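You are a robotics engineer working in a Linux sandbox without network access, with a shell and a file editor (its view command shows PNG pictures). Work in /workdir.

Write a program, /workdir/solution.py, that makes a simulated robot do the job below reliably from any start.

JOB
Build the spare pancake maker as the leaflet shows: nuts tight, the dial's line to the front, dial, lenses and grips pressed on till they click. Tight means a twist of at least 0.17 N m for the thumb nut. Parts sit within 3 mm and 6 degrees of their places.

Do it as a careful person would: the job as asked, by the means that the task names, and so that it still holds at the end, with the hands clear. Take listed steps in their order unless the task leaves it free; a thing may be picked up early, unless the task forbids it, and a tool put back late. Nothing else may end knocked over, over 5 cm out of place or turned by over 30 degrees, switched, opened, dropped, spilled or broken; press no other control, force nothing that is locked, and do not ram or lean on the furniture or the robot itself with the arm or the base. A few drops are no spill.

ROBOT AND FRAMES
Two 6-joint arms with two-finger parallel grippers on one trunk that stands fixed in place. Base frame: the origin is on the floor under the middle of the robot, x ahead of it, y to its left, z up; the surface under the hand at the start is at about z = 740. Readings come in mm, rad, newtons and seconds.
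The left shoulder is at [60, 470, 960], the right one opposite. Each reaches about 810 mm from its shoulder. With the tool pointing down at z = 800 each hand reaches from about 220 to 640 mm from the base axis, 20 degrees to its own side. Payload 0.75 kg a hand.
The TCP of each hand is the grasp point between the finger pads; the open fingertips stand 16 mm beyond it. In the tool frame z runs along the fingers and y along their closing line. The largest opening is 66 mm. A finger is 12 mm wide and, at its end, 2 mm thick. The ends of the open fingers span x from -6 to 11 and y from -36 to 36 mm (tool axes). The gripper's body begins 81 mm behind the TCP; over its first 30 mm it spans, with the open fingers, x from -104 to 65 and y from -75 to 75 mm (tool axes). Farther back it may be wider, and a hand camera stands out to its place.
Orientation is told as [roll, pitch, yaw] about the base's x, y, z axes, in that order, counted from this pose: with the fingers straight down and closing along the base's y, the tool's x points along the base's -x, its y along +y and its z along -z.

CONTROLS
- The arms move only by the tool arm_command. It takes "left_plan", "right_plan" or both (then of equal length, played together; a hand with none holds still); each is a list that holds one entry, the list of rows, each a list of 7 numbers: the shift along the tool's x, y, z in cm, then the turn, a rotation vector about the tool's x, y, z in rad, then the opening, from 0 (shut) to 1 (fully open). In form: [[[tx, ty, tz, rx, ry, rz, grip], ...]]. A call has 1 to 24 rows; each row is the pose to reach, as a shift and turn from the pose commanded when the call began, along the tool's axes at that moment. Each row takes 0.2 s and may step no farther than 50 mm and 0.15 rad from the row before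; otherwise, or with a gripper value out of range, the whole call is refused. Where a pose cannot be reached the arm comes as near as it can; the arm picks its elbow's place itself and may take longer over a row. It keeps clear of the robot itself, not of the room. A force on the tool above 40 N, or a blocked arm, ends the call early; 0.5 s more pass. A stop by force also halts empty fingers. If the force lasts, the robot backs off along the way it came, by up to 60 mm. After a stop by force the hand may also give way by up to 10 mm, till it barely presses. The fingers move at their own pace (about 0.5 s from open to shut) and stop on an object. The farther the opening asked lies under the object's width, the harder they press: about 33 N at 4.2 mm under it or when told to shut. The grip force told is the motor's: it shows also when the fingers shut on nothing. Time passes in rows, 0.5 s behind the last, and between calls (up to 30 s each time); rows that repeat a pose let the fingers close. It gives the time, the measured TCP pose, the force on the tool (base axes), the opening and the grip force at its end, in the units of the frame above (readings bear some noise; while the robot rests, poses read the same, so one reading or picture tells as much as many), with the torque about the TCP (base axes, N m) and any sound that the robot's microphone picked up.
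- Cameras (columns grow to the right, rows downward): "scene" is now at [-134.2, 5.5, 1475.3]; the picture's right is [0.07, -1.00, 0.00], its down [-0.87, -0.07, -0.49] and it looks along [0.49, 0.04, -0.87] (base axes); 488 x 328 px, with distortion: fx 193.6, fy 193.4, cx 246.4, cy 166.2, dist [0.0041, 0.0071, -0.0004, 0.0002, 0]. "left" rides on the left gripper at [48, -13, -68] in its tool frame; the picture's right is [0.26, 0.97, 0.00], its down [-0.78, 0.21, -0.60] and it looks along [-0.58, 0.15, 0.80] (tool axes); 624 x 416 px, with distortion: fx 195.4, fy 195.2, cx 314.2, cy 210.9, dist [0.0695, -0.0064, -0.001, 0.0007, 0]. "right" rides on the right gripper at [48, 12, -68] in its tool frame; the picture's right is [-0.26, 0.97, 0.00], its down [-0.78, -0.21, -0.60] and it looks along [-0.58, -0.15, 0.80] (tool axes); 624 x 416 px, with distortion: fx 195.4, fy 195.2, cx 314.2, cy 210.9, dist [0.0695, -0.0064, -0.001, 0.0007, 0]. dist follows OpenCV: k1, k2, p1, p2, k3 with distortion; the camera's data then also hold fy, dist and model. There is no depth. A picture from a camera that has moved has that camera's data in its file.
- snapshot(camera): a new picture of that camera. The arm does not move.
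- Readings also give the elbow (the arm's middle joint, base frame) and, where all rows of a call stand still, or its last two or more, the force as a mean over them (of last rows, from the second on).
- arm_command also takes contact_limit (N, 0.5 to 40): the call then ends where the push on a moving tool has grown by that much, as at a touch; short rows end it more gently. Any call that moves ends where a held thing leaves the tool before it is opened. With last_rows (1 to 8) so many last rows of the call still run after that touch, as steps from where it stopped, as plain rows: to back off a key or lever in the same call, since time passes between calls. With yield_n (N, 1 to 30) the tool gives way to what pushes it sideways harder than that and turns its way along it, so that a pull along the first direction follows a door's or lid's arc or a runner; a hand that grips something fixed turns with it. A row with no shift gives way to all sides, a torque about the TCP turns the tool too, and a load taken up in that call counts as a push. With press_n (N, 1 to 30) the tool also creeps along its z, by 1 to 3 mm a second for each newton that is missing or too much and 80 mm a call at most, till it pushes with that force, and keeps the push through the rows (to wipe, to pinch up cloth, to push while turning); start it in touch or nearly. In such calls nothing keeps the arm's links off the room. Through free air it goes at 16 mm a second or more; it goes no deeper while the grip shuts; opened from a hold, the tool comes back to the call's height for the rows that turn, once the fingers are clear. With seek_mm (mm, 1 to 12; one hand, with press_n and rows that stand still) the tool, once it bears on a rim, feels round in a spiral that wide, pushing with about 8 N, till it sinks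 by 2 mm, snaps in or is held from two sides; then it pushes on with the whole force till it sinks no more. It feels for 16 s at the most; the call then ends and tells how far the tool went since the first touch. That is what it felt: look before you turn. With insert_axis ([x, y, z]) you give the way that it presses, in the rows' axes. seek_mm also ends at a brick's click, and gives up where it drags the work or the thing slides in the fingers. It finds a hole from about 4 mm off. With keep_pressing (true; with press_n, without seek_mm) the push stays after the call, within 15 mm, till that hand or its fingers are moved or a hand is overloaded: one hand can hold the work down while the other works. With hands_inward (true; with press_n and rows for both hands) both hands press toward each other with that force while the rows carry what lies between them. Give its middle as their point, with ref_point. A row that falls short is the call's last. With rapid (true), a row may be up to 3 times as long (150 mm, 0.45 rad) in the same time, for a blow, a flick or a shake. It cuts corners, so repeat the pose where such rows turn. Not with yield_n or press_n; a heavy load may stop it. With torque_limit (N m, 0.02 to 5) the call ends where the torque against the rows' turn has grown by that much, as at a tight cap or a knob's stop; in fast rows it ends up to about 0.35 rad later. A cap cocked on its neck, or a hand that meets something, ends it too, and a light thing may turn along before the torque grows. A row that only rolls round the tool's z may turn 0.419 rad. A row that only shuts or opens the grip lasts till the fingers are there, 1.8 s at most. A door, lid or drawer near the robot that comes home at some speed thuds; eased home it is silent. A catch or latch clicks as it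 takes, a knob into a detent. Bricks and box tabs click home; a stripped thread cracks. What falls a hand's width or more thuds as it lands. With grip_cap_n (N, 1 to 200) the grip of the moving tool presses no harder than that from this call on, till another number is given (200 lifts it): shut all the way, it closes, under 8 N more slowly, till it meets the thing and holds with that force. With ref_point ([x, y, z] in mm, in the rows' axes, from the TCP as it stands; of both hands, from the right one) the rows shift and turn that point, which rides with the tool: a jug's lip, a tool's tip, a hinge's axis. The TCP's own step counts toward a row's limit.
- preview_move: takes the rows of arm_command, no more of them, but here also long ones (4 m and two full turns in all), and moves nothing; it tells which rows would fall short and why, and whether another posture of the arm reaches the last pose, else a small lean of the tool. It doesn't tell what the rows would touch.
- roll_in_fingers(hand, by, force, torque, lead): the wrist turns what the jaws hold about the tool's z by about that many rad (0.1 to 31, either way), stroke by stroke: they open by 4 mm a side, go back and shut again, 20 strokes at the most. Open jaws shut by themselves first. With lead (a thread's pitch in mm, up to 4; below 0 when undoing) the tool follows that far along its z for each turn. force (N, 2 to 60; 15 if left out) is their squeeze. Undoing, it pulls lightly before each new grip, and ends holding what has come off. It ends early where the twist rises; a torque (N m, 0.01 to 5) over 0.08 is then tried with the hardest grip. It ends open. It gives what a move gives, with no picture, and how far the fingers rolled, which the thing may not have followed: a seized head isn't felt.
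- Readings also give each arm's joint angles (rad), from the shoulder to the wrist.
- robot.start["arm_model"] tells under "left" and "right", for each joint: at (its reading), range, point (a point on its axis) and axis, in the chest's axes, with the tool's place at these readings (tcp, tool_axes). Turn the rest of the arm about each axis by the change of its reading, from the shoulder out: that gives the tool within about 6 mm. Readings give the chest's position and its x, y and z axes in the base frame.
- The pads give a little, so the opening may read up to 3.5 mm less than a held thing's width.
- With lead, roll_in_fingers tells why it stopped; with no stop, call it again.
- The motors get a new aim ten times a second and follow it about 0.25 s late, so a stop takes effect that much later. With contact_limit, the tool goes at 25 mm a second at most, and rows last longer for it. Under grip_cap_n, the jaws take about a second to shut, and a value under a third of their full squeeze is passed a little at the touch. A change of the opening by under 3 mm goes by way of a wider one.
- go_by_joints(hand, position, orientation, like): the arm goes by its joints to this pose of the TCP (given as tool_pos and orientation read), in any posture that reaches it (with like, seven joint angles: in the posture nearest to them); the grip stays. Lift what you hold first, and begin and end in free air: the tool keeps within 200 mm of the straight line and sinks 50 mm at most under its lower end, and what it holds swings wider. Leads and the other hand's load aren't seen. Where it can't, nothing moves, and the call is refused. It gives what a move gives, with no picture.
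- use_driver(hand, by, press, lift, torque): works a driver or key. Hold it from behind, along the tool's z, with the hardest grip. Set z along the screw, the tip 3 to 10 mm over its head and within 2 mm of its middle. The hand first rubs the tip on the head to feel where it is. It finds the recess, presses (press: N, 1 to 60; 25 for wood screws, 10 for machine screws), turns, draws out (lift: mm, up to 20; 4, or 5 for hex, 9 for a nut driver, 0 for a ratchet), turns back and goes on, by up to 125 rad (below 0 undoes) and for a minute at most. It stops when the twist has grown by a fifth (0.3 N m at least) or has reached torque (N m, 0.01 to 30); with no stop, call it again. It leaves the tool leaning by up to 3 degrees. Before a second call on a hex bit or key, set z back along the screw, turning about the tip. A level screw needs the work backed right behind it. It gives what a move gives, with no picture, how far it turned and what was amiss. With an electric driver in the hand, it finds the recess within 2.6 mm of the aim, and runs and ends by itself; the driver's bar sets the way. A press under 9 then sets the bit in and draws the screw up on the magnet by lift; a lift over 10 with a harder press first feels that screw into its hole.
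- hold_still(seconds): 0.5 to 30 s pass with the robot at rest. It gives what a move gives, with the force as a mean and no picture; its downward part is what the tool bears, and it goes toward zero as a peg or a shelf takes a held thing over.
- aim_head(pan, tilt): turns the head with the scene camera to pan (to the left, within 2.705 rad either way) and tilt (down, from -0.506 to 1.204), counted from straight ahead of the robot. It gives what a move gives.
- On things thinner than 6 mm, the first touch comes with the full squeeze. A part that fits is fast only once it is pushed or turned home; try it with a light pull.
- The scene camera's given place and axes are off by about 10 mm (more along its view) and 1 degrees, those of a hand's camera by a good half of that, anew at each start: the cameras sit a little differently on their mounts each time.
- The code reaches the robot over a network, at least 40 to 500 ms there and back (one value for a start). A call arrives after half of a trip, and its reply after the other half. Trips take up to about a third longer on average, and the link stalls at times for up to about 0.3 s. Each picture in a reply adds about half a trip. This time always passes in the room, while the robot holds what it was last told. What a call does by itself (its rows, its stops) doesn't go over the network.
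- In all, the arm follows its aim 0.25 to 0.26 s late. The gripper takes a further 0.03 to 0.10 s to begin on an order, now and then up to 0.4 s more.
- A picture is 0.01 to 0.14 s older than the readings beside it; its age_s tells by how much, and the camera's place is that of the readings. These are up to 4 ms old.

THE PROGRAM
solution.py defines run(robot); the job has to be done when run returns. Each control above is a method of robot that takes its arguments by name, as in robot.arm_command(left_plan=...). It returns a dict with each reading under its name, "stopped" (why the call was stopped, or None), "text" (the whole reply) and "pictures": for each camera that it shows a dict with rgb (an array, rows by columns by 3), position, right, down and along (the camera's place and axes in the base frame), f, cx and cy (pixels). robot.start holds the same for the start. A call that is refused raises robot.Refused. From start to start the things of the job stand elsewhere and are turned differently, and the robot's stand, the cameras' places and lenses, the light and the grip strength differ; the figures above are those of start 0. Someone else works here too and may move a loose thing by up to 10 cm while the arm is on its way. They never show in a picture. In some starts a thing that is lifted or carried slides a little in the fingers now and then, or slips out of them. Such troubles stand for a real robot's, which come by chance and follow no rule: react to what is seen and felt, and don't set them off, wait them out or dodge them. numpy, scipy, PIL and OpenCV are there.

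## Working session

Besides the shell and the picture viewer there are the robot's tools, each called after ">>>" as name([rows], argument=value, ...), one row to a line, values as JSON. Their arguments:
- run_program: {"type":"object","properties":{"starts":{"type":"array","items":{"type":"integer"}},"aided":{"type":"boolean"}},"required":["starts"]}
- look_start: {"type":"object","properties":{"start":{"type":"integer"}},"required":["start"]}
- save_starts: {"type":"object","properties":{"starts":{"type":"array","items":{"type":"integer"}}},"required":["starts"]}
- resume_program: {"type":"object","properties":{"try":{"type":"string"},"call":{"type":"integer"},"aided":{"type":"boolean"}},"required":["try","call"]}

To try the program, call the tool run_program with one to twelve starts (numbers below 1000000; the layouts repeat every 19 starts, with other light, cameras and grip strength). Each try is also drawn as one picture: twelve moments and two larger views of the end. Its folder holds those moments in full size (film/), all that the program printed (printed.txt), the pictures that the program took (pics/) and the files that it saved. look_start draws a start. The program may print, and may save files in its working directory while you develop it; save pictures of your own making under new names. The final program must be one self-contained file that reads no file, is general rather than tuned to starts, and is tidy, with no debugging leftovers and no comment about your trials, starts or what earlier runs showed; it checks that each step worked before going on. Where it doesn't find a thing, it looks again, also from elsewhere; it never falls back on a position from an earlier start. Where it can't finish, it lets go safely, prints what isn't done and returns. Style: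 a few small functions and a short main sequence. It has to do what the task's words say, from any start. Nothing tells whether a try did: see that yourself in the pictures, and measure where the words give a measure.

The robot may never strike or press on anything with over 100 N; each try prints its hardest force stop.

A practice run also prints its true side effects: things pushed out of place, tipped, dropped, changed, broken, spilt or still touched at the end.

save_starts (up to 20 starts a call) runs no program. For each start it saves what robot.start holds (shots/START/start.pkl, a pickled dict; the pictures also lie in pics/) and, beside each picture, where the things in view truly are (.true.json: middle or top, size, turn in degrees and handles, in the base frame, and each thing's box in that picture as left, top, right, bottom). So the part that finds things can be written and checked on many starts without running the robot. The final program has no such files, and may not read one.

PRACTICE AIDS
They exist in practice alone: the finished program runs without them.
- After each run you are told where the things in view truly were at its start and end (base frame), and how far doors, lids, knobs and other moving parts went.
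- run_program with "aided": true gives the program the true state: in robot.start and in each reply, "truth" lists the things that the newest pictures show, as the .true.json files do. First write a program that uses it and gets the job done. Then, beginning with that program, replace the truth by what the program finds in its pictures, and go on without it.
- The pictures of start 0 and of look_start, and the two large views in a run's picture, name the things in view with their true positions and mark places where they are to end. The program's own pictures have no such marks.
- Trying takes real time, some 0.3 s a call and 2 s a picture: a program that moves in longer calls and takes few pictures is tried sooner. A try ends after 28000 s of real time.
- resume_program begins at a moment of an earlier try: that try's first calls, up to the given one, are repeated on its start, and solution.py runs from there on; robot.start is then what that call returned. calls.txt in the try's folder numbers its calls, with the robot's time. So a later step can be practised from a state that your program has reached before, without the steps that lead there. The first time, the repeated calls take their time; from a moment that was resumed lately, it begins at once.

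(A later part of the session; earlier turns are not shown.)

```bash
cd /workdir && cat src/e_arm.py src/f_world.py src/g_hand.py
```

```text
# ---------------------------------------------------------------- the arm: kinematics and motion

SHOULDERS = {"left": np.array([60.0, 470.0, 960.0]), "right": np.array([60.0, -470.0, 960.0])}
UPPER_ARM, FOREARM, WRIST_TO_TOOL = np.array([60.0, 0.0, 300.0]), 299.7, 199.7
LOWEST = np.array([-2.9, -1.7, 0.42, -2.0, 0.35, -2.95])
HIGHEST = np.array([2.9, 1.15, 2.9, 2.0, 2.1, 2.95])
STIFFNESS = np.array([43, 265, 227, 10, 37, 10.4]) * 1000
SCATTER = np.array([3.0, 1.5, 3.0, 3.0, 3.0, 3.0]) / 1000
MIRROR = {"left": np.array([-1, 1, 1, -1, 1, -1]), "right": np.ones(6)}
DOWN = np.diag([-1.0, 1.0, -1.0])
FULL_OPENING = 66.0


def about_y(angle):
    return turn((0, angle, 0))


def about_z(angle):
    return turn((0, 0, angle))


def tool_pose(side, joints):
    upper = about_z(joints[0]) @ about_y(joints[1])
    fore = upper @ about_y(joints[2])
    tool = fore @ about_z(joints[3]) @ about_y(joints[4]) @ about_z(joints[5])
    return pose(SHOULDERS[side] + upper @ UPPER_ARM + fore[:, 2] * FOREARM + tool[:, 2] * WRIST_TO_TOOL, tool)


def joint_angles(side, tools):
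    """The elbow-up postures for one or many tool poses. Beyond the reach the elbow comes out straight."""
    wrist = tools[..., :3, 3] - tools[..., :3, 2] * WRIST_TO_TOOL - SHOULDERS[side]
    upper, crank = norm(UPPER_ARM), math.atan2(UPPER_ARM[0], UPPER_ARM[2])
    bend = np.arccos(np.clip((norm(wrist) ** 2 - upper ** 2 - FOREARM ** 2) / (2 * upper * FOREARM), -1, 1))
    swing = np.arctan2(wrist[..., 1], wrist[..., 0])
    lift = np.arctan2(norm(wrist[..., :2]), wrist[..., 2])
    lift -= np.arctan2(FOREARM * np.sin(bend), upper + FOREARM * np.cos(bend))
    across = np.stack([-np.sin(swing), np.cos(swing), 0 * swing], -1)
    along = np.sin(lift + bend)[..., None] * np.cross(across, UP) + np.cos(lift + bend)[..., None] * UP
    hand = np.stack([np.cross(across, along), across, along], -2) @ tools[..., :3, :3]
    return np.stack([swing, lift - crank, bend + crank, np.arctan2(hand[..., 1, 2], hand[..., 0, 2]),
                     np.arccos(np.clip(hand[..., 2, 2], -1, 1)), np.arctan2(hand[..., 2, 1], -hand[..., 2, 0])], -1)


def jacobian(side, joints, point):
    """How a point of the tool shifts, and how the tool turns, with each joint; in the base's axes."""
    tool, moved = tool_pose(side, joints), [tool_pose(side, joints + step) for step in 1e-5 * np.eye(6)]
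    return np.array([np.r_[carry(other, point) - carry(tool, point), turn_vector(other[:3, :3] @ tool[:3, :3].T)]
                     for other in moved]).T / 1e-5


def wrist_reach(joints):
    return 60 * math.cos(joints[1]) + 300 * math.sin(joints[1]) + 300 * math.sin(joints[1] + joints[2])


def own_sag(joints):
    """How far the command must lead each joint to bear the arm's weight."""
    return np.array([0, -4e-5 * wrist_reach(joints), -0.011 * math.sin(joints[1] + joints[2]), 0, 0, 0])


def friction(joints):
    """How far the command must lead each joint to move it."""
    return np.array([5.0, 3.5 + 0.019 * wrist_reach(joints), 6.0, 0.5, 1.0, 2.0]) / 1000


def hand_pose(side, place, yaw, lean=0.0):
    """Fingers down, turned by yaw, their tips leaning away from the shoulder."""
    outward = unit(np.r_[np.asarray(place, float)[:2] - SHOULDERS[side][:2], 0])
    return pose(place, turn(lean * np.cross(outward, UP)) @ about_z(yaw) @ DOWN)


class Arm:
    """One arm in terms of its joint readings. The joints are soft, so each command leads its posture."""

    def __init__(self, robot, side):
        self.robot, self.side, self.grip, self.heard = robot, side, 1.0, ""
        self.note(robot.start)
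        self.aim, self.aim_known, self.weight, self.weight_at = self.joints, False, 0.0, np.zeros(3)
        self.bias, self.bias_doubt = np.zeros(6), np.full(6, 0.005 ** 2)

    def note(self, reply):
        """Takes in a reply. The joint readings are coarse, so they are blended with the tool's pose."""
        self.opening, self.heard = reply[self.side + "_opening"], self.heard + reply["text"].partition("heard:")[2]
        self.twist = reply[self.side + "_wrist_torque"][2]
        joints = np.delete(reply[self.side + "_joint angles"], 2) * MIRROR[self.side]
        tool, slopes = tool_pose(self.side, joints), jacobian(self.side, joints, np.zeros(3))
        spin = Rotation.from_euler("xyz", reply[self.side + "_orientation"]).as_matrix() @ DOWN @ tool[:3, :3].T
        miss = np.r_[reply[self.side + "_tool_pos"] - tool[:3, 3], turn_vector(spin)]
        self.joints = joints + slopes.T @ np.linalg.solve(slopes @ slopes.T + np.diag([300 ** 2] * 3 + [4] * 3), miss)

    def row(self, command):
        step = step_between(tool_pose(self.side, self.aim), tool_pose(self.side, command))
        return [*(step / (10, 10, 10, 1, 1, 1)).tolist(), self.grip]

    def jump(self, joints):
        """Goes to a command in free air. Afterwards the commanded pose is known, whatever it was before."""
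        tool, like = tool_pose(self.side, joints), np.insert(joints * MIRROR[self.side], 2, 0.0)
        spin = Rotation.from_matrix(tool[:3, :3] @ DOWN).as_euler("xyz")
        self.note(self.robot.go_by_joints(hand=self.side, position=tool[:3, 3].tolist(), orientation=spin.tolist(),
                                          like=like.tolist()))
        self.aim, self.aim_known = joints, True

    def give(self, joints, force, point):
        """How far the command must lead the joints for a point of the tool to push with that force."""
        return jacobian(self.side, joints, point)[:3].T @ force / STIFFNESS

    def balanced(self, joints):
        """The command that holds a posture."""
        load = self.give(joints, UP * self.weight, self.weight_at) if self.weight else 0
        return joints + own_sag(joints) + self.bias + load

    def course(self, legs):
        """The commands for legs, each a list of postures and a pace, and those for coming to rest."""
        course, last = [], self.joints
        for postures, pace in legs:
            commands = []
            for posture in postures:
                self.driven = np.abs(posture - last) > 0.0005
                lead = np.sign(posture - last) * friction(posture) * self.driven
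                commands, last = commands + [self.balanced(last) + lead, self.balanced(posture) + lead], posture
            course += [(commands, pace), *dwell(commands[-1], 1)]
        self.bias_doubt += (0.01 * min(norm(last - self.joints), 0.5)) ** 2 + 0.0005 ** 2
        return course + [course[-1], ([self.balanced(last)], 1)]

    def learn_sag(self, wanted):
        gain = self.bias_doubt / (self.bias_doubt + SCATTER ** 2) * self.driven
        self.bias += gain * np.clip(wanted - self.joints, -0.02, 0.02)
        self.bias_doubt *= 1 - gain

    def press(self, force, point):
        """Pushes a point of the tool down for a moment."""
        lead = self.give(self.joints, -UP * force, point)
        pushed = self.balanced(self.joints) + lead + np.tanh(lead / 0.001) * friction(self.joints)
        play({self: [([pushed], 0.15), *dwell(pushed, 2)]})

    def roll(self, angle, pace=2.9, **options):
        """Turns the last joint alone."""
        parts = int(abs(angle) / 3) + 1
        for _ in range(parts):
            rolled = self.aim + (0, 0, 0, 0, 0, angle / parts)
            play({self: [([rolled], pace), *dwell(rolled, 2)]}, **options)

    def shut(self, force=200):
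        self.grip = 0.0
        play({self: dwell(self.aim, 4)}, grip_cap_n=force)


def dwell(command, rows):
    return [([command], 1)] * rows


def resampled(points, count, clock=None):
    clock = range(len(points)) if clock is None else clock
    times = np.linspace(0, clock[-1], count)
    return list(np.transpose([np.interp(times, clock, column) for column in np.transpose(points)]))


def rows_needed(side, commands):
    """How many rows each step between commands takes at full pace."""
    tools = [tool_pose(side, joints) for joints in commands]
    steps = np.array([step_between(a, b) for a, b in zip(tools, tools[1:])])
    return np.maximum(norm(steps[:, :3]) / 44, norm(steps[:, 3:]) / 0.135) + 1e-6


def play(courses, **options):
    """Plays each arm's course, a list of legs with their commands and pace, so that the arms keep in step."""
    commands = {arm: [arm.aim] for arm in courses}
    for legs in zip(*courses.values()):
        fine = {arm: resampled([commands[arm][-1], *np.clip(corners, LOWEST - 0.07, HIGHEST + 0.07)],
                               4 * len(corners) + 1)
                for arm, (corners, _) in zip(courses, legs)}
        clock = np.r_[0, np.cumsum(np.max([rows_needed(arm.side, own) for arm, own in fine.items()], 0)) / legs[0][1]]
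        for arm, own in fine.items():
            commands[arm] += resampled(own, int(clock[-1]) + 2, clock)[1:]
    for first in range(1, len(next(iter(commands.values()))), 24):
        plans = {arm.side + "_plan": [[arm.row(command) for command in own[first:first + 24]]]
                 for arm, own in commands.items()}
        reply = next(iter(commands)).robot.arm_command(**plans, **options)
        halt = reply["stopped"] or ("out of reach" in reply["text"] and "out of reach")
        for arm, own in commands.items():
            arm.note(reply)
            arm.aim = arm.balanced(arm.joints) if halt else own[:first + 24][-1]
            arm.aim_known = arm.aim_known and not halt
        if halt:
            raise Halt(f"an arm halted: {halt}")


# ---------------------------------------------------------------- what is known: one Kalman filter over arms and parts

class Belief:
    """One Gaussian over the small errors of several estimates."""

    def __init__(self):
        self.covariance, self.estimates = np.zeros((0, 0)), []

    def add(self, value, sigmas):
        estimate = Estimate(value, np.arange(6) + len(self.covariance))
        self.estimates.append(estimate)
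        self.covariance = np.pad(self.covariance, (0, 6))
        self.blur(estimate, sigmas)
        return estimate

    def forget(self, estimate):
        kept = np.delete(np.arange(len(self.covariance)), estimate.slots)
        self.covariance = self.covariance[np.ix_(kept, kept)]
        self.estimates.remove(estimate)
        for number, other in enumerate(self.estimates):
            other.slots = np.arange(6) + 6 * number

    def scale(self, estimate, matrix):
        """Maps the error of an estimate by a matrix."""
        self.covariance[estimate.slots] = matrix @ self.covariance[estimate.slots]
        self.covariance[:, estimate.slots] = self.covariance[:, estimate.slots] @ matrix.T

    def blur(self, estimate, sigmas, keep=1.0, axes=np.eye(6)):
        """Keeps a share of what is known about an estimate and adds new doubt along the axes."""
        self.scale(estimate, keep * np.eye(6))
        self.covariance[np.ix_(estimate.slots, estimate.slots)] += axes * np.square(sigmas) @ axes.T

    def predict(self, function, estimates):
        """A pose that depends on some estimates, and its covariance with all errors and with itself."""
        expected, slopes = function(), np.zeros((6, len(self.covariance)))
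        for estimate in estimates:
            value = estimate.value
            for slot, step in zip(estimate.slots, 1e-4 * np.eye(6)):
                estimate.move(step)
                slopes[:, slot] = step_between(expected, function()) / 1e-4
                estimate.value = value
        cross = self.covariance @ slopes.T
        return expected, cross, slopes @ cross + np.diag([1e-4] * 3 + [1e-8] * 3)

    def learn(self, prediction, found):
        expected, cross, spread = prediction
        gain = cross @ np.linalg.inv(spread)
        correction = gain @ step_between(expected, found.frame)
        for estimate in self.estimates:
            estimate.move(correction[estimate.slots])
        left = np.linalg.inv(np.linalg.inv(spread) + found.information)
        self.covariance -= gain @ (spread - left) @ gain.T
        self.covariance = (self.covariance + self.covariance.T) / 2


@dataclass(eq=False)
class Estimate:
    """A pose, or six numbers."""
    value: np.ndarray
    slots: np.ndarray

    def move(self, step):
        self.value = nudged(self.value, step) if self.value.ndim == 2 else self.value + step


def finger_mask(view, mount, opening):
    mask = np.zeros(view.hidden.shape, np.uint8)
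    mask[-80:] = 1
    for side, points in itertools.product(SIDES, (WEDGE + KNUCKLE[:1], KNUCKLE)):
        pixels = view.project(carry(inverse(mount), on_finger(points, side, opening)))
        cv2.fillConvexPoly(mask, cv2.convexHull(np.rint(pixels).astype(np.int32)), 1)
    return cv2.dilate(mask, np.ones((7, 7), np.uint8)) > 0


# ---------------------------------------------------------------- a hand with its camera, and the parts that it sees

WOBBLE = np.array([1.8, 1.8, 1.0, 0.005, 0.005, 0.002])
SHOVE = np.array([1.0, 1.0, 0.0, 0.0, 0.0, 0.012])
PINCH = np.array([0.0, 0.0, 10.0])


@dataclass(eq=False)
class Part:
    """A part whose place is known relative to its carrier: the table (None), a hand or the housing.
    Its home is where it was last picked up, and its step is the one that has built it in."""
    kind: str
    place: Estimate
    carrier: object = None
    home: np.ndarray = None
    step: object = None
    turned: float = 0.0
    twists: tuple = ()
    lost: bool = False
    doubtful: bool = False

    def frame(self):
        return self.carrier.frame() @ self.place.value if self.carrier else self.place.value

    def estimates(self):
        return [self.place] + (self.carrier.estimates() if self.carrier else [])


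class Holder:
    """One hand, or both together, moving in terms of true poses."""
    hands, held = (), None

    def move(self, *legs, learn=True):
        """Goes along legs, each a list of postures and a pace, and comes to rest."""
        legs = [(np.reshape(postures, (-1, len(self.hands), 6)), pace) for postures, pace in legs]
        play({hand: hand.course([(postures[:, k], pace) for postures, pace in legs])
              for k, hand in enumerate(self.hands)})
        for hand, wanted in zip(self.hands, legs[-1][0][-1]) if learn else ():
            hand.learn_sag(wanted)

    def straight(self, start, end):
        """Postures along the straight line between two poses."""
        way = step_between(start, end)
        count = int(norm(way[:3]) / 25 + norm(way[3:]) / 0.2) + 2
        return [self.posture(frame) for frame in between(start, end, count)[1:]]

    def rise(self, height, pace=0.3):
        self.move((self.straight(self.frame(), shifted(self.frame(), UP * height)), pace))
        for hand in self.hands:
            if not hand.aim_known:
                hand.jump(hand.aim)

    def relax(self):
        """Stops pushing."""
        play({hand: [([hand.balanced(hand.joints)], 0.3)] for hand in self.hands})

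    def set_opening(self, width):
        for hand in self.hands:
            hand.grip = float(np.clip(width / FULL_OPENING, 0, 1))
        play({hand: dwell(hand.aim, 4) for hand in self.hands})

    def miss(self, tool, point):
        """How far a point of the tool, and its heading, are from where they would be at that pose."""
        here = self.frame()
        return np.r_[carry(tool, point) - carry(here, point), turn_vector(tool[:3, :3] @ here[:3, :3].T)]

    def settle(self, tool, point=PINCH, within=1.0, tries=4):
        """Steps to a pose till the point is within so many mm."""
        lever = max(radius_of(self.held.kind) if self.held else 0, 40)
        for _ in range(tries):
            miss = self.miss(tool, point)
            if norm(miss[:2]) < within and max(abs(miss[2]), norm(miss[3:] * (40, 40, lever))) < max(within, 1):
                break
            self.move(([self.toward(tool, point)], 0.35))

    def tap(self, tool, point, depth):
        """Goes down through a pose and that much farther."""
        self.move(([self.toward(tool, point, depth)], 0.15), learn=False)

    def look(self):
        for hand in self.hands:
            hand.take_picture()


class Hand(Arm, Holder):
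    """An arm that knows how wrong its readings are."""
    creep, slide_at = np.array([0.3, 0.05, 0.4, 0.002, 0.008, 0.005]), pose(PINCH)

    def __init__(self, robot, side, belief):
        super().__init__(robot, side)
        self.hands, self.belief, self.looked_from, self.view, self.cast = [self], belief, self.joints, None, None
        self.mishaps = []
        mount = inverse(tool_pose(side, self.joints)) @ View(robot.start["pictures"][side]).told
        self.offsets = belief.add(np.zeros(6), [0.04] * 6)
        self.stand = belief.add(np.eye(4), (3, 2, 2, 0, 0, 0))
        self.wobble = belief.add(np.zeros(6), WOBBLE)
        self.mount = belief.add(mount, (4, 4, 7, 0.007, 0.007, 0.007))

    def frame(self, joints=None):
        joints = self.joints if joints is None else joints
        return nudged(self.stand.value @ tool_pose(self.side, joints + self.offsets.value), self.wobble.value)

    def camera(self):
        return self.frame() @ self.mount.value

    def estimates(self):
        return [self.offsets, self.stand, self.wobble]

    def posture(self, tools):
        bare = inverse(self.stand.value) @ tools @ inverse(nudged(np.eye(4), self.wobble.value))
        return joint_angles(self.side, bare) - self.offsets.value

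    def slide(self):
        """How far the held part may slide at once. One that is held off its middle tips too."""
        x, y = np.abs(self.held.place.value[:2, 3])
        return np.array([0.5, 0.1, 3.0, 0.004 + 0.0005 * y, 0.012 + 0.001 * x, 0.05])

    def way_to(self, tool):
        return [self.frame(joints) for joints in np.linspace(self.joints, self.posture(tool), 10)]

    def toward(self, tool, point, depth=0.0):
        """The posture for a pose nearby. Small errors of the sticky waist and elbow are made up for by the wrist.
        The depth beyond the pose is left to the shoulder alone, so that the tool passes the pose exactly."""
        change = self.posture(tool) - self.joints
        slopes = jacobian(self.side, self.joints + self.offsets.value, point)
        if np.abs(change).max() < 0.04:
            change[[0, 2]] *= np.abs(change[[0, 2]]) > (0.004, 0.007)
            free = [1, 3, 4, 5]
            left = self.miss(tool, point) - slopes[:, [0, 2]] @ change[[0, 2]]
            change[free] = np.linalg.solve(slopes[np.ix_([0, 1, 2, 5], free)], left[[0, 1, 2, 5]])
        change[1] -= depth / slopes[2, 1]
        return self.joints + change

    def take_picture(self):
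        self.view = View(self.robot.snapshot(camera=self.side)["pictures"][self.side])
        self.view.hidden = finger_mask(self.view, self.mount.value, self.opening)
        keep = 0.98 * math.exp(-norm(self.joints - self.looked_from) / 0.5)
        self.belief.blur(self.wobble, WOBBLE * math.sqrt(1 - keep ** 2), keep)
        self.wobble.value, self.looked_from = self.wobble.value * keep, self.joints


class Pair(Holder):
    """Both hands on one part. Their frame lies midway between the pinches, with x from one to the other."""
    creep, slide_at = np.array([0.3, 0.3, 0.4, 0.008, 0.002, 0.002]), np.eye(4)

    def __init__(self, hands):
        self.hands, self.ups = hands, [hand.frame()[2, :3] for hand in hands]
        self.tools = [inverse(self.frame()) @ hand.frame() for hand in hands]

    def frame(self):
        frames = [hand.frame() for hand in self.hands]
        first, second = (carry(frame, PINCH) for frame in frames)
        along = unit(second - first)
        across = unit(np.cross(sum(frame[:3, :3] @ up for frame, up in zip(frames, self.ups)), along))
        return pose((first + second) / 2, np.c_[along, across, np.cross(along, across)])

    def estimates(self):
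        return [estimate for hand in self.hands for estimate in hand.estimates()]

    def posture(self, frame):
        return [hand.posture(frame @ tool) for hand, tool in zip(self.hands, self.tools)]

    def slide(self):
        return np.array([1.25, 1.25, 1.5, 0.05, 0.0125, 0.0125])

    def way_to(self, frame):
        return between(self.frame(), frame, 10)

    def toward(self, frame, point, depth=0.0):
        return [hand.toward(frame @ tool, PINCH, depth) for hand, tool in zip(self.hands, self.tools)]


class Bench:
    """Both hands and all the parts."""

    def __init__(self, robot):
        self.robot, self.belief, self.parts, self.table_edges, self.attempts = robot, Belief(), [], None, Counter()
        self.hands = [Hand(robot, side, self.belief) for side in SHOULDERS]

    def add(self, kind, frame, sigmas):
        self.parts.append(Part(kind, self.belief.add(frame, sigmas)))
        return self.parts[-1]

    def forget(self, part):
        for other in [other for other in self.parts if other.carrier is part]:
            self.forget(other)
        self.parts.remove(part)
        self.belief.forget(part.place)

    def spin(self, part, angle):
        """Takes a part to be turned by that angle from how it was thought to be."""
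        part.place.value = part.place.value @ upright(0, 0, 0, angle)
        self.belief.scale(part.place, adjoint(upright(0, 0, 0, -angle)))
        self.belief.blur(part.place, (0.5, 0.5, 0, 0, 0, 0.1))

    def inside_table(self, points):
        return -(points[..., :2] @ self.table_edges[:, :2].T + self.table_edges[:, 2]).max(-1)

    def named(self, kind):
        return next(part for part in self.parts if part.kind == kind)

    def loose(self, kind):
        return [part for part in self.parts if part.kind == kind and not part.step]

    def built_in(self, step):
        return next((part for part in self.parts if part.step is step), None)

    def hand_over(self, part, carrier, frame, sigmas):
        """From now on the part, which is at that pose, moves with the carrier."""
        part.carrier, part.place.value = carrier, inverse(carrier.frame()) @ frame if carrier else frame
        self.belief.blur(part.place, sigmas, 0)

    def build_in(self, part, step):
        part.step, part.lost = step, False
        self.hand_over(part, part.carrier, part.carrier.frame() @ step.seat, (0.7, 0.7, 0.3, 0.003, 0.003, 0.015))
        for hand in self.hands:
            hand.mishaps.clear()

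    def leave_rest(self, part):
        """The rest that a part has lain on stays where it is."""
        for rest in [rest for rest in self.parts if rest.carrier is part]:
            self.hand_over(rest, None, rest.frame(), SHOVE)

    def loosen(self, part, scale):
        """Allows for a part's having been shoved on what it stands on."""
        self.belief.blur(part.place, SHOVE * scale)

    def predict(self, hand, part):
        return self.belief.predict(lambda: inverse(hand.camera()) @ part.frame(),
                                   {hand.mount, *hand.estimates(), *part.estimates()})

    def match(self, hand, part, tries=3, doubt=0):
        """Matches a part, with all that is built into it, to the hand's last picture."""
        prediction = self.predict(hand, part)
        built_in = [other for other in self.parts if other.step and other.carrier is part]
        solids = MODELS[part.kind] + [Placed(solid, other.place.value)
                                      for other in built_in for solid in MODELS[other.kind]]
        others = [(MODELS[other.kind], inverse(hand.camera()) @ other.frame()) for other in self.parts
                  if other not in (part, *built_in) and norm(other.frame()[:2, 3] - part.frame()[:2, 3]) < 200]
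        return prediction, fit(hand.view, solids, prediction[0], prediction[2] + doubt, others, tries)

    def see(self, hand, part, tries=3, surprise=math.inf, least=0.5):
        """Learns from a match of at least that quality. Returns whether there was one."""
        prediction, found = self.match(hand, part, tries)
        step = step_between(prediction[0], found.frame)
        if found.quality < least or step @ np.linalg.solve(prediction[2], step) > surprise:
            return False
        self.belief.learn(prediction, found)
        part.lost = False
        return True

    def track(self, holder, part):
        """Sees a part, allowing more and more for its having moved."""
        for scale, surprise, least in ((0, 25, 0.38), (2, math.inf, 0.44), (6, math.inf, 0.5)):
            self.loosen(part, scale)
            if any([self.see(hand, part, 4, surprise, least) for hand in holder.hands]):
                return
        part.lost = True
        raise Trouble(f"the {part.kind} is not where it was")

    def see_held(self, holder):
        """Sees how the held part sits. It is taken to have slid in the fingers only if that matches clearly better."""
        part = holder.held
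        axes = adjoint(inverse(part.place.value) @ holder.slide_at)
        self.belief.blur(part.place, holder.creep, axes=axes)
        steady, slid = (np.mean([self.match(hand, part, 4, doubt)[1].quality for hand in holder.hands])
                        for doubt in (0, axes * holder.slide() ** 2 @ axes.T))
        if slid > steady + 0.035:
            self.belief.blur(part.place, holder.slide(), axes=axes)
        for hand in holder.hands:
            self.see(hand, part, 4, least=0.42)

    def see_fingers(self, hand):
        """Learns how the camera sits on the hand from the open fingers in its last picture."""
        hand.view.hidden[:] = False
        prediction = self.belief.predict(lambda: inverse(hand.mount.value), [hand.mount])
        found = fit(hand.view, MODELS["fingers"], prediction[0], prediction[2], tries=6)
        found.information /= 4
        self.belief.learn(prediction, found)
        hand.view.hidden = finger_mask(hand.view, hand.mount.value, hand.opening)
```

```bash
cd /workdir && cat src/i_plan.py
```

```text
# ---------------------------------------------------------------- the leaflet, and how each part is held

@dataclass(eq=False)
class Step:
    """A part goes to a seat in the housing's frame. It may catch at the gates, which are heights over the seat."""
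    kind: str
    seat: np.ndarray
    gates: tuple
    base: str = "housing"
    finish: str = "rest"


LEAFLET = [
    Step("fuse", upright(FUSE, PANEL, 10), (4.8,)),
    Step("thermostat", upright(0, PANEL, 10), (4.8,)),
    Step("cover", upright(0, PANEL, 10), (14, 4.8)),
    Step("green lens", upright(LAMP, PANEL, 38), (8,), "cover", "click"),
    Step("red lens", upright(-LAMP, PANEL, 38), (8,), "cover", "click"),
    Step("dial", upright(0, PANEL, 39), (11,), "thermostat", "click"),
    Step("shield", upright(0, 0, 10), (20.5,)),
    *[Step("insulator", upright(*at, 12.7), (18,)) for at in PINS],
    Step("element", upright(0, 0, 30.6), (9,), finish="lay"),
    Step("plate", upright(0, 0, 42), (15,)),
    *[Step("nut", upright(*at, 53), (4,), finish="screw") for at in STUDS],
    *[Step("grip", upright(*at, 47), (26,), "plate", "click") for at in PEGS],
]


@dataclass
class Hold:
    """The part's width between the fingers, the height of the pinch, the spots as (x, y, degrees of the closing line),
    how many turns of the part look alike, how far the hand may well lean, the part's weight in N, and how much
    narrower it may prove."""
    width: float
    height: float
    spots: list
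    symmetry: int
    lean: float = 0.5
    weight: float = 0.0
    slack: float = 4.5


ALL_ROUND = [(0, 0, degrees) for degrees in range(0, 180, 15)]
HOLDS = {
    "housing": Hold(4.5, 32, [(*polar(93, degrees), degrees)
                              for degrees in (*range(-60, 21, 20), *range(70, 201, 26))], 1),
    "fuse": Hold(14, 13.5, [(0, 0, 0)], 2),
    "thermostat": Hold(34, 15.5, [(0, 0, 0)], 1),
    "cover": Hold(54, 24, [(43 * s, 0, 90) for s in SIDES], 1),
    "green lens": Hold(16, 10.5, ALL_ROUND, 24),
    "red lens": Hold(16, 10.5, ALL_ROUND, 24),
    "dial": Hold(28, 11, ALL_ROUND, 1),
    "shield": Hold(26, 14, ALL_ROUND, 3),
    "insulator": Hold(34, 11.5, ALL_ROUND, 24),
    "element": Hold(7.8, 4, [(*polar(58, degrees), degrees) for degrees in (5, 30, 150, 175)], 1),
    "plate": Hold(12, 17, [(*at, degrees) for at in PEGS for _, _, degrees in ALL_ROUND], 2, lean=0.65, weight=4.1),
    "nut": Hold(24, 13, ALL_ROUND, 24),
    "grip": Hold(26, 18, ALL_ROUND, 24),
}


def fallen_kind(kind, name, middle, tip, yaw=0):
    """Adds a way in which a part may lie after a fall as a kind of its own: turned by yaw and tipped over the x axis
    (in degrees), with the point at that height on its axis over the origin. Returns the name and the part's pose."""
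    name, rotation = f"{kind} ({name})", turn((math.radians(tip), 0, 0)) @ about_z(math.radians(yaw))
    points = (skeleton(MODELS[kind]) - UP * middle) @ rotation.T
    height, width = -points[:, 2].min(), 2 * np.abs(points[:, :2]).max()
    frame, symmetry = pose(UP * height, rotation) @ pose(-UP * middle), 24 if tip == 180 else 1
    spots = [spot for spot in ALL_ROUND if symmetry == 24 or abs(wrap(spot[2], 90)) < 20]
    MODELS[name] = [Placed(solid, frame) for solid in MODELS[kind]]
    HOLDS[name] = Hold(width, max(height, 10.5), spots, symmetry, lean=0.9, slack=width - 8)
    return name, frame


FALLEN = dict([
    fallen_kind("fuse", "on its side", 9, 90, 90),
    fallen_kind("thermostat", "on its front", 12, 90),
    fallen_kind("green lens", "on its side", 8, 90),
    fallen_kind("red lens", "on its side", 8, 90),
    fallen_kind("dial", "on its edge", 8, 90),
    fallen_kind("dial", "upside down", 6, 180),
    fallen_kind("insulator", "on its side", 11, 90),
    fallen_kind("nut", "on its rim", 10.5, 90),
    fallen_kind("nut", "upside down", 9, 180),
    fallen_kind("grip", "on its side", 19, 90),
])


def proper(kind):
    return kind.partition(" (")[0]


def ways_to_lie(kind):
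    return [proper(kind)] + [name for name in FALLEN if proper(name) == proper(kind)]


# ---------------------------------------------------------------- choosing grasps and places

HARD = 9.0
HAND_CORNERS = np.array([(x, y, -81) for x in (-104, 65) for y in (-75, 75)] + [(0, y, 16) for y in (-36, 36)])
BODY_CORNER = np.array([190, 830])


@functools.cache
def relief(kind):
    """Points on a part as it looks from above."""
    eye = 1e5 * UP
    spots = np.array([(x, y, 0) for x in np.arange(-130, 131, 2.0) for y in np.arange(-160, 131, 2.0)])
    depth = first_hit([(MODELS[kind], np.eye(4))], eye, spots - eye)[0]
    return eye + (spots - eye)[np.isfinite(depth)] * depth[np.isfinite(depth), None]


@functools.cache
def height_of(kind):
    return relief(kind)[:, 2].max()


@functools.cache
def radius_of(kind):
    return norm(relief(kind)[:, :2]).max()


def surfaces(parts):
    return np.vstack([carry(part.frame(), relief(part.kind)) for part in parts])


def bulk(parts):
    """Points on the parts and under their tops."""
    points = np.vstack([surfaces(parts) - UP * depth for depth in range(0, 80, 5)])
    return points[points[:, 2] > TABLE]


def under(bench, part):
    """The biggest of the bigger parts that cover the place of a part, if any."""
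    for big in sorted(bench.parts, key=lambda big: -radius_of(big.kind)):
        if radius_of(big.kind) > radius_of(part.kind) and norm(surfaces([big])[:, :2] - part.frame()[:2, 3]).min() < 5:
            return big


@functools.cache
def hand_points(opening):
    """Points on the outside of the fingers and under the gripper's body and camera."""
    finger = [(x + along * (16 - z) / 50, out * (2 + 0.36 * (16 - z)), z)
              for z in (16, 12, 8, 3, -3, -10, -20, -34, -50, -65)
              for x, along, out in ((-5, -18, 0.3), (1, -2, 1), (7, 10, 1), (7, 10, 0))]
    body = [(x, y, -81) for x in np.linspace(-104, 65, 9) for y in np.linspace(-75, 75, 8)]
    camera = [(x, y, -62) for x in (45, 70) for y in (-30, 0, 30)]
    return np.vstack([on_finger(finger, side, opening) for side in SIDES] + [body, camera])


@functools.cache
def grasps(kind):
    """The tool poses, in the part's frame, at which it can be held."""
    hold, leans = HOLDS[kind], np.arange(-7, 8) * 0.12
    return np.array([pose((x, y, hold.height), about_z(math.radians(degrees + flip)) @ about_y(lean) @ DOWN)
                     for (x, y, degrees), flip, lean in itertools.product(hold.spots, (-90, 90), leans)]) @ pose(-PINCH)


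def turns(count):
    return np.array([upright(0, 0, 0, 2 * math.pi * k / count) for k in range(count)])


def strain(bench, tools):
    """For both hands, the cost of working at tool poses: near the robot's own body or the joints' limits, leaning,
    seeing from aslant, or just where something has gone wrong before."""
    clearance = (carry_all(tools, HAND_CORNERS)[..., [0, 2]] - BODY_CORNER).max(-1).min(-1)
    common, costs = (np.maximum(20 - clearance, 0) / 8) ** 2 + 3 * np.arccos(np.clip(-tools[..., 2, 2], -1, 1)), []
    for hand in bench.hands:
        joints = hand.posture(tools)
        slack = np.maximum(np.minimum(joints - LOWEST, HIGHEST - joints) - 0.05, 1e-9)
        sight = (tools[..., 2, :3] * hand.mount.value[:3, 2]).sum(-1)
        bad_luck = sum(np.exp(-(((tools - mishap)[..., :2, :] / (0.5, 0.5, 0.3, 30)) ** 2).sum((-1, -2)))
                       for mishap in hand.mishaps)
        costs.append(common + (0.06 / slack).sum(-1) + (1 + sight) + 1.5 * bad_luck)
    return np.array(costs)


def awkwardness(bench, tools, hold, spare, things):
    """The strain, and the cost of leaning too far and of coming close to the points of other things."""
    costs = strain(bench, tools)
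    usable, opening = costs.min(0) < 2 * HARD, min(hold.width + spare, FULL_OPENING)
    points = carry_all(tools[usable], hand_points(opening))
    gaps = np.minimum(cKDTree(things).query(points, distance_upper_bound=12)[0], points[..., 2] - TABLE + 6)
    costs[:, usable] += 6 / np.maximum(gaps.min(1, initial=12) - 1, 1e-9) - 0.5
    return np.where(usable, costs + HARD * (-tools[:, 2, 2] < math.cos(hold.lean + 0.03)), np.inf)


def pick_costs(bench, part):
    """Hands x grasps."""
    others = [other for other in bench.parts if other is not part]
    return awkwardness(bench, part.frame() @ grasps(part.kind), HOLDS[part.kind], 14, bulk(others))


def seat_costs(bench, step, site):
    """Hands x grasps x turns of the seat, with the housing at that site and built up to that step.
    At the hot plate's rim, the fingers should not hide the housing from the camera."""
    hold, earlier = HOLDS[step.kind], LEAFLET[:LEAFLET.index(step)]
    things = [carry(site @ done.seat, relief(done.kind)) for done in earlier] + [carry(site, relief("housing"))]
    things += [surfaces([part]) for part in bench.parts if part.kind in ("rest", "plate", "shield") and not part.carrier
               and part.kind != step.kind]
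    tools = site @ step.seat @ turns(hold.symmetry) @ grasps(step.kind)[:, None]
    distinct, index = np.unique(tools.reshape(-1, 4, 4).round(3) + 0.0, axis=0, return_inverse=True)
    costs = awkwardness(bench, distinct, hold, 6, np.vstack(things))
    if step.kind in ("nut", "grip"):
        costs += 1.5 * np.minimum(distinct[:, :3, 0] @ unit(site[:3, :2] @ -step.seat[:2, 3]), 0) ** 2
    return costs[:, index.reshape(tools.shape[:2])]


@dataclass
class Plan:
    """A hand takes a part to a goal. First the blockers must leave the area, which is given as discs (x, y, radius)."""
    cost: float
    part: Part
    hand: Hand
    grasp: np.ndarray
    goal: np.ndarray
    blockers: tuple = ()
    area: np.ndarray = None


def best_plan(bench, part, goals, costs):
    """The cheapest entry of the costs, which are hands x grasps x goals."""
    hand, grasp, goal = np.unravel_index(costs.argmin(), costs.shape)
    return Plan(costs.min(), part, bench.hands[hand], grasps(part.kind)[grasp], goals[goal])


def direct_plan(bench, part, step, onward):
    """The best way to take a part straight to its seat, given the costs there. The goal is in the housing's frame."""
    goals = step.seat @ turns(HOLDS[part.kind].symmetry)
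    return best_plan(bench, part, goals, pick_costs(bench, part)[..., None] + onward)


def screw_plan(bench, nut):
    """The best way to hold a nut for turning it, which is from straight above."""
    costs = np.where(grasps("nut")[:, 2, 2] < -0.999, pick_costs(bench, nut), np.inf)
    return best_plan(bench, nut, [None], costs[..., None])


def pair_plans(bench, part, step, start, costs):
    """The best way to carry the hot plate by both pegs from a pose to its seat, given the costs at both ends
    (hands x grasps x turns of the seat): a plan for each hand. Each camera should have a lug in view."""
    holds, goals, options = grasps(part.kind), step.seat @ turns(2), []
    ends = np.sign(holds[:, 0, 3])
    lugs = (holds[:, :3, 0] * (ends[:, None] * (*STUDS[1], 0) - holds[:, :3, 3])).sum(1)
    costs = costs + 1.5 * ((lugs < 15) | (lugs > 58))[:, None]
    for goal in range(2):
        useful = costs[..., goal].min(0) < 4 * HARD
        way = pose(50 * UP) @ between(start, bench.named("housing").frame() @ goals[goal], 10)[1:-1, None] @ holds[useful]
        costs[:, useful, goal] += strain(bench, way).max(1) / 4
    for end, goal in itertools.product(SIDES, range(2)):
        allowed = [(np.arange(2) == hand)[:, None] & (ends == end * side) for hand, side in enumerate(SIDES)]
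        options.append([best_plan(bench, part, goals[goal:], np.where(own, costs[..., goal], np.inf)[..., None])
                        for own in allowed])
    return min(options, key=lambda plans: sum(plan.cost for plan in plans))


def movable(part):
    return radius_of(part.kind) < 65 and not part.step


def set_down_spots(bench, part, keep_clear):
    """Places where a part could stand: on the table, and on the hot plate once that is in."""
    grid = np.array([(x, y, TABLE) for x in range(240, 620, 25) for y in range(-500, 501, 25)], float)
    margin, plate = radius_of(part.kind), bench.named("plate")
    staying = [other for other in bench.parts if not movable(other) and other is not part]
    room = cKDTree(surfaces(staying)[:, :2]).query(grid[:, :2])[0]
    for disc in keep_clear:
        room = np.minimum(room, norm(grid[:, :2] - disc[:2]) - disc[2])
    spots = grid[(room > margin + 35) & (bench.inside_table(grid) > margin + 15)]
    on_plate = [(x, y, 5) for x in range(-50, 51, 25) for y in range(-50, 51, 25) if abs(x * y) < 2000]
    return np.vstack([spots, carry(plate.frame(), on_plate)]) if plate.step else spots


def relay_plan(bench, part, onward, keep_clear=()):
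    """The best way to set a part down somewhere else, given the costs (hands x grasps) of going on from there.
    Small parts may have to make room for it, unless it is itself making room."""
    spots, reach = set_down_spots(bench, part, keep_clear), radius_of(part.kind)
    if not len(spots):
        raise Trouble(f"there is no room to set the {part.kind} down")
    others = [other for other in bench.parts if movable(other) and other is not part]
    blocked = np.array([[norm(other.frame()[:2, 3] - spot[:2]) < reach + radius_of(other.kind) + 35 for other in others]
                        for spot in spots], bool)
    taking, plans = pick_costs(bench, part)[..., None], []
    for spot, blockers in zip(spots, blocked):
        goals = pose(spot) @ turns(8)
        there = strain(bench, goals @ grasps(part.kind)[:, None])
        later = np.minimum((there + onward[..., None]).min((0, 1)), (1 if len(keep_clear) else 4) * HARD)
        trouble = norm(spot - part.frame()[:3, 3]) / 300 + blockers.sum() * (1e3 if len(keep_clear) else 3)
        plans.append(best_plan(bench, part, goals, taking + there + later + trouble))
        plans[-1].blockers, plans[-1].area = list(itertools.compress(others, blockers)), [(*spot[:2], reach)]
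    return min(plans, key=lambda plan: plan.cost)


# ---------------------------------------------------------------- standing a fallen part up again

@functools.cache
def rightings(kind):
    """The ways to turn a fallen part back by about a quarter turn, with the hand leaning first to one side and then
    to the other: the grasps, the poses in which the part then touches the origin, and the costs of falling short."""
    points, axis, ways = skeleton(MODELS[kind]), FALLEN[kind][:3, 2], []
    for (number, grasp), degrees in itertools.product(enumerate(grasps(kind)), (90, 82, 74, 66)):
        rotation = turn(-grasp[:3, 1] * math.radians(degrees) * np.sign(grasp[2, 0]))
        short = math.acos(np.clip(rotation[2] @ axis, -1, 1)) - max(math.acos(axis[2]) - math.pi / 2, 0)
        if short < 0.43 and rotation[2] @ grasp[:3, 2] < -0.62:
            ways.append((number, pose(-UP * (points @ rotation[2]).min(), rotation), 20 * short ** 2))
    return tuple(np.array(column) for column in zip(*ways))


def open_places(bench, part):
    """Poses on the table with room all round, and the points of the things that stand about."""
    others = [other for other in bench.parts if other is not part]
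    spots = set_down_spots(bench, part, [(*other.frame()[:2, 3], radius_of(other.kind)) for other in others
                                         if movable(other)])
    spots = spots[(spots[:, 2] == TABLE) & (bench.inside_table(spots) > 50)]
    return np.vstack([pose(spot) @ turns(8) for spot in spots]), bulk(others)


def righting_plan(bench, part):
    """The best way to lift a fallen part and set it down turned back."""
    (numbers, turned, costs), (places, things) = rightings(part.kind), open_places(bench, part)
    costs = costs + pick_costs(bench, part)[:, numbers]
    best = np.argsort(costs.min(0))[:12]
    goals = places[:, None] @ turned[best]
    tools = (goals @ grasps(part.kind)[numbers[best]]).reshape(-1, 4, 4)
    costs = costs[:, None, best] + awkwardness(bench, tools, HOLDS[part.kind], 8, things).reshape(2, *goals.shape[:2])
    costs += norm(places[:, None, :3, 3] - part.frame()[:3, 3]) / 300
    hand, place, way = np.unravel_index(costs.argmin(), costs.shape)
    return Plan(costs.min(), part, bench.hands[hand], grasps(part.kind)[numbers[best[way]]], goals[place, way])


def fetching_plan(bench, part):
    """The best way to take a fallen part, as it lies, to where it can be turned back."""
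    (numbers, _, costs), (places, things) = rightings(part.kind), open_places(bench, part)
    numbers = np.unique(numbers[costs < 1.6])[:8]
    tools = (places[:, None] @ grasps(part.kind)[numbers]).reshape(-1, 4, 4)
    later = awkwardness(bench, tools, HOLDS[part.kind], 14, things).reshape(2, len(places), -1).min((0, 2))
    best = np.argsort(later)[:200]
    there = strain(bench, places[best] @ grasps(part.kind)[:, None]) + norm(places[best, :3, 3] - part.frame()[:3, 3]) / 300
    return best_plan(bench, part, places[best], pick_costs(bench, part)[..., None] + there + later[best])


# ---------------------------------------------------------------- dragging the big parts to where the arms reach them

FOOTPRINTS = {
    "housing": np.array([(0, 0, 96), *[(x, y, 25) for x in (-35, 0, 35) for y in (-100, -137)],
                         *[(*at, 15) for at in STUDS]]),
    "plate": np.array([(0, 0, 96), *[(*at, 20) for at in PEGS], *[(*at, 15) for at in STUDS]]),
}
FRICTION_SPREADS = {"housing": (-20j, 85), "plate": (0j, 80)}


def pivots(kind):
    return np.unique(np.array(HOLDS[kind].spots) * (1, 1, 0), axis=0)


def covered(kind, frames):
    """The discs (x, y, radius) that a part covers at many poses."""
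    centres = carry_all(frames, FOOTPRINTS[kind] * (1, 1, 0))[..., :2]
    return np.concatenate([centres, 0 * centres[..., :1] + FOOTPRINTS[kind][:, 2:]], -1)


def trails(bench, part, pivot):
    """The ways (ways x stages of poses) in which a part trails over the table when dragged by the pivot along arcs."""
    first, (centre, spread) = complex(*carry(part.frame(), pivot)[:2]), FRICTION_SPREADS[part.kind]
    ends, bulges = np.array(list(itertools.product([complex(x, y) - first for x in range(220, 620, 20)
                                                    for y in range(-380, 381, 20)], (-0.5j, 0, 0.5j)))).T
    shares, lever = np.linspace(0, 1, 9), centre - complex(*pivot[:2])
    paths = first + ends[:, None] * shares * (1 + bulges[:, None] * (1 - shares))
    yaws = np.full(paths.shape, yaw_of(part.frame()))
    for k, shift in enumerate(np.diff(paths).T):
        moment = (shift * np.conj(lever * np.exp(1j * yaws[:, k]))).imag
        yaws[:, k + 1] = yaws[:, k] - moment / (abs(lever) ** 2 + spread ** 2)
    ways = np.tile(upright(0, 0), (*paths.shape, 1, 1))
    ways[..., :3, :3] = Rotation.from_rotvec(yaws.reshape(-1, 1) * UP).as_matrix().reshape(*paths.shape, 3, 3)
    ways[..., 0, 3], ways[..., 1, 3] = paths.real, paths.imag
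    ways = ways @ pose(-pivot)
    discs = covered(part.kind, ways[:, ::4])
    margins = (bench.inside_table(discs) - discs[..., 2]).min(2)
    return ways[margins.min(1) >= np.minimum(margins[:, 0], -5)]


def in_the_way(outline, discs):
    """For each way: whether it comes nearer to a part's outline than is safe, and than it is now."""
    gaps = (outline.query(discs[..., :2])[0] - discs[..., 2]).min(-1)
    return gaps.min(-1) < np.minimum(20, gaps[..., 0] - 3)


def stretch_costs(frames, points, easy=45):
    """Hands x frames x points: how hard it is to reach points of many frames."""
    places = carry_all(frames, points)[..., :2]
    distance = norm(places - np.array(list(SHOULDERS.values()))[:, None, None, :2])
    return (np.maximum(distance - 530, 0) / easy) ** 2 + (np.maximum(280 - places[..., 0], 0) / 25) ** 2


def pair_costs(frames):
    """How hard it is to hold the hot plate by both pegs, at many poses."""
    left, right = stretch_costs(frames, pivots("plate"), 60)
    return (left + right[:, ::-1]).min(1)


def pickup_costs(bench, sites):
    """How hard it is at best to lift the hot plate from beside the housing, with the housing at each of the sites."""
    plate = bench.named("plate")
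    ends = np.vstack([trails(bench, plate, pivot)[:, -1] for pivot in pivots("plate")] + [[plate.frame()]])
    costs = pair_costs(ends) + 9 * np.maximum(-ends[:, 1, 3] * np.sign(plate.frame()[1, 3]), 0)
    ends, costs = ends[costs < 12][::3], costs[costs < 12][::3]
    room = np.ones((len(sites), len(ends)), bool)
    for own, other in itertools.product(covered("housing", sites).swapaxes(0, 1),
                                        covered("plate", ends).swapaxes(0, 1)[:3]):
        room &= cdist(own[:, :2], other[:, :2]) > own[0, 2] + other[0, 2] + 25
    return np.where(room, costs, 20).min(1)


def site_costs(bench, steps, sites):
    """How hard the remaining steps would be with the housing at each of the sites."""
    total = pair_costs(sites) + pickup_costs(bench, sites)
    for step in [step for step in steps if step.kind != "plate"]:
        spots = carry(step.seat, pivots(step.kind))
        sources = np.array([part.frame() for part in bench.loose(step.kind)])
        fetching = stretch_costs(sources, np.zeros((1, 3))).min((1, 2))
        handing_over = (fetching > max(fetching.min(), 6)) * (2 if step.kind in ("nut", "grip") else 6)
        total += (stretch_costs(sites, spots).min(-1) + handing_over[:, None]).min(0)
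        if step.finish == "screw":
            total += stretch_costs(sites, spots, 20).min((0, 2))
    return total


def drag_plan(bench, part, end_costs, closer_cost=lambda end: 0):
    """The best way to drag a part, given rough costs of ending at many poses and a closer one for a single pose.
    The plan's goal is the whole way."""
    options = [(pivot, way) for pivot in pivots(part.kind) for way in trails(bench, part, pivot)]
    ways, taking, plans = np.array([way for _, way in options]), pick_costs(bench, part), []
    costs = end_costs(ways[:, -1]) + norm(np.diff(ways[..., :2, :], axis=1) * (400, 0, 0, 1)).sum((1, 2)) / 200
    order = np.argsort(costs)[:3000]
    others = [other for other in bench.parts if other is not part and not other.step]
    blocked = np.array([in_the_way(cKDTree(surfaces([other])[:, :2]), covered(part.kind, ways[order]))
                        for other in others])
    costs = costs[order] + [1.5 if movable(other) else 1e3 for other in others] @ blocked
    for k in np.argsort(costs)[:600]:
        pivot, way = options[order[k]]
        there = norm(grasps(part.kind)[:, :2, 3] - pivot[:2]) < 15
        holding = np.full(taking.shape, np.inf)
        holding[:, there] = taking[:, there] + strain(bench, way[1:, None] @ grasps(part.kind)[there]).max(1)
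        plans.append(best_plan(bench, part, [way], holding[..., None] / 2 + costs[k] + closer_cost(way[-1])))
        plans[-1].blockers = list(itertools.compress(others, blocked[:, k]))
        plans[-1].area = covered(part.kind, way).reshape(-1, 3)
    return min(plans, key=lambda plan: plan.cost)


def plate_drag_plan(bench, plate, step, onward):
    """The best way to drag the hot plate to where both hands can take it to its seat."""
    def carrying(start):
        costs = strain(bench, start @ grasps(plate.kind))[..., None] + onward
        return min(max(plan.cost for plan in pair_plans(bench, plate, step, start, costs)), 2 * HARD) ** 2 / 4
    return drag_plan(bench, plate, lambda ends: 2 * pair_costs(ends), carrying)
```

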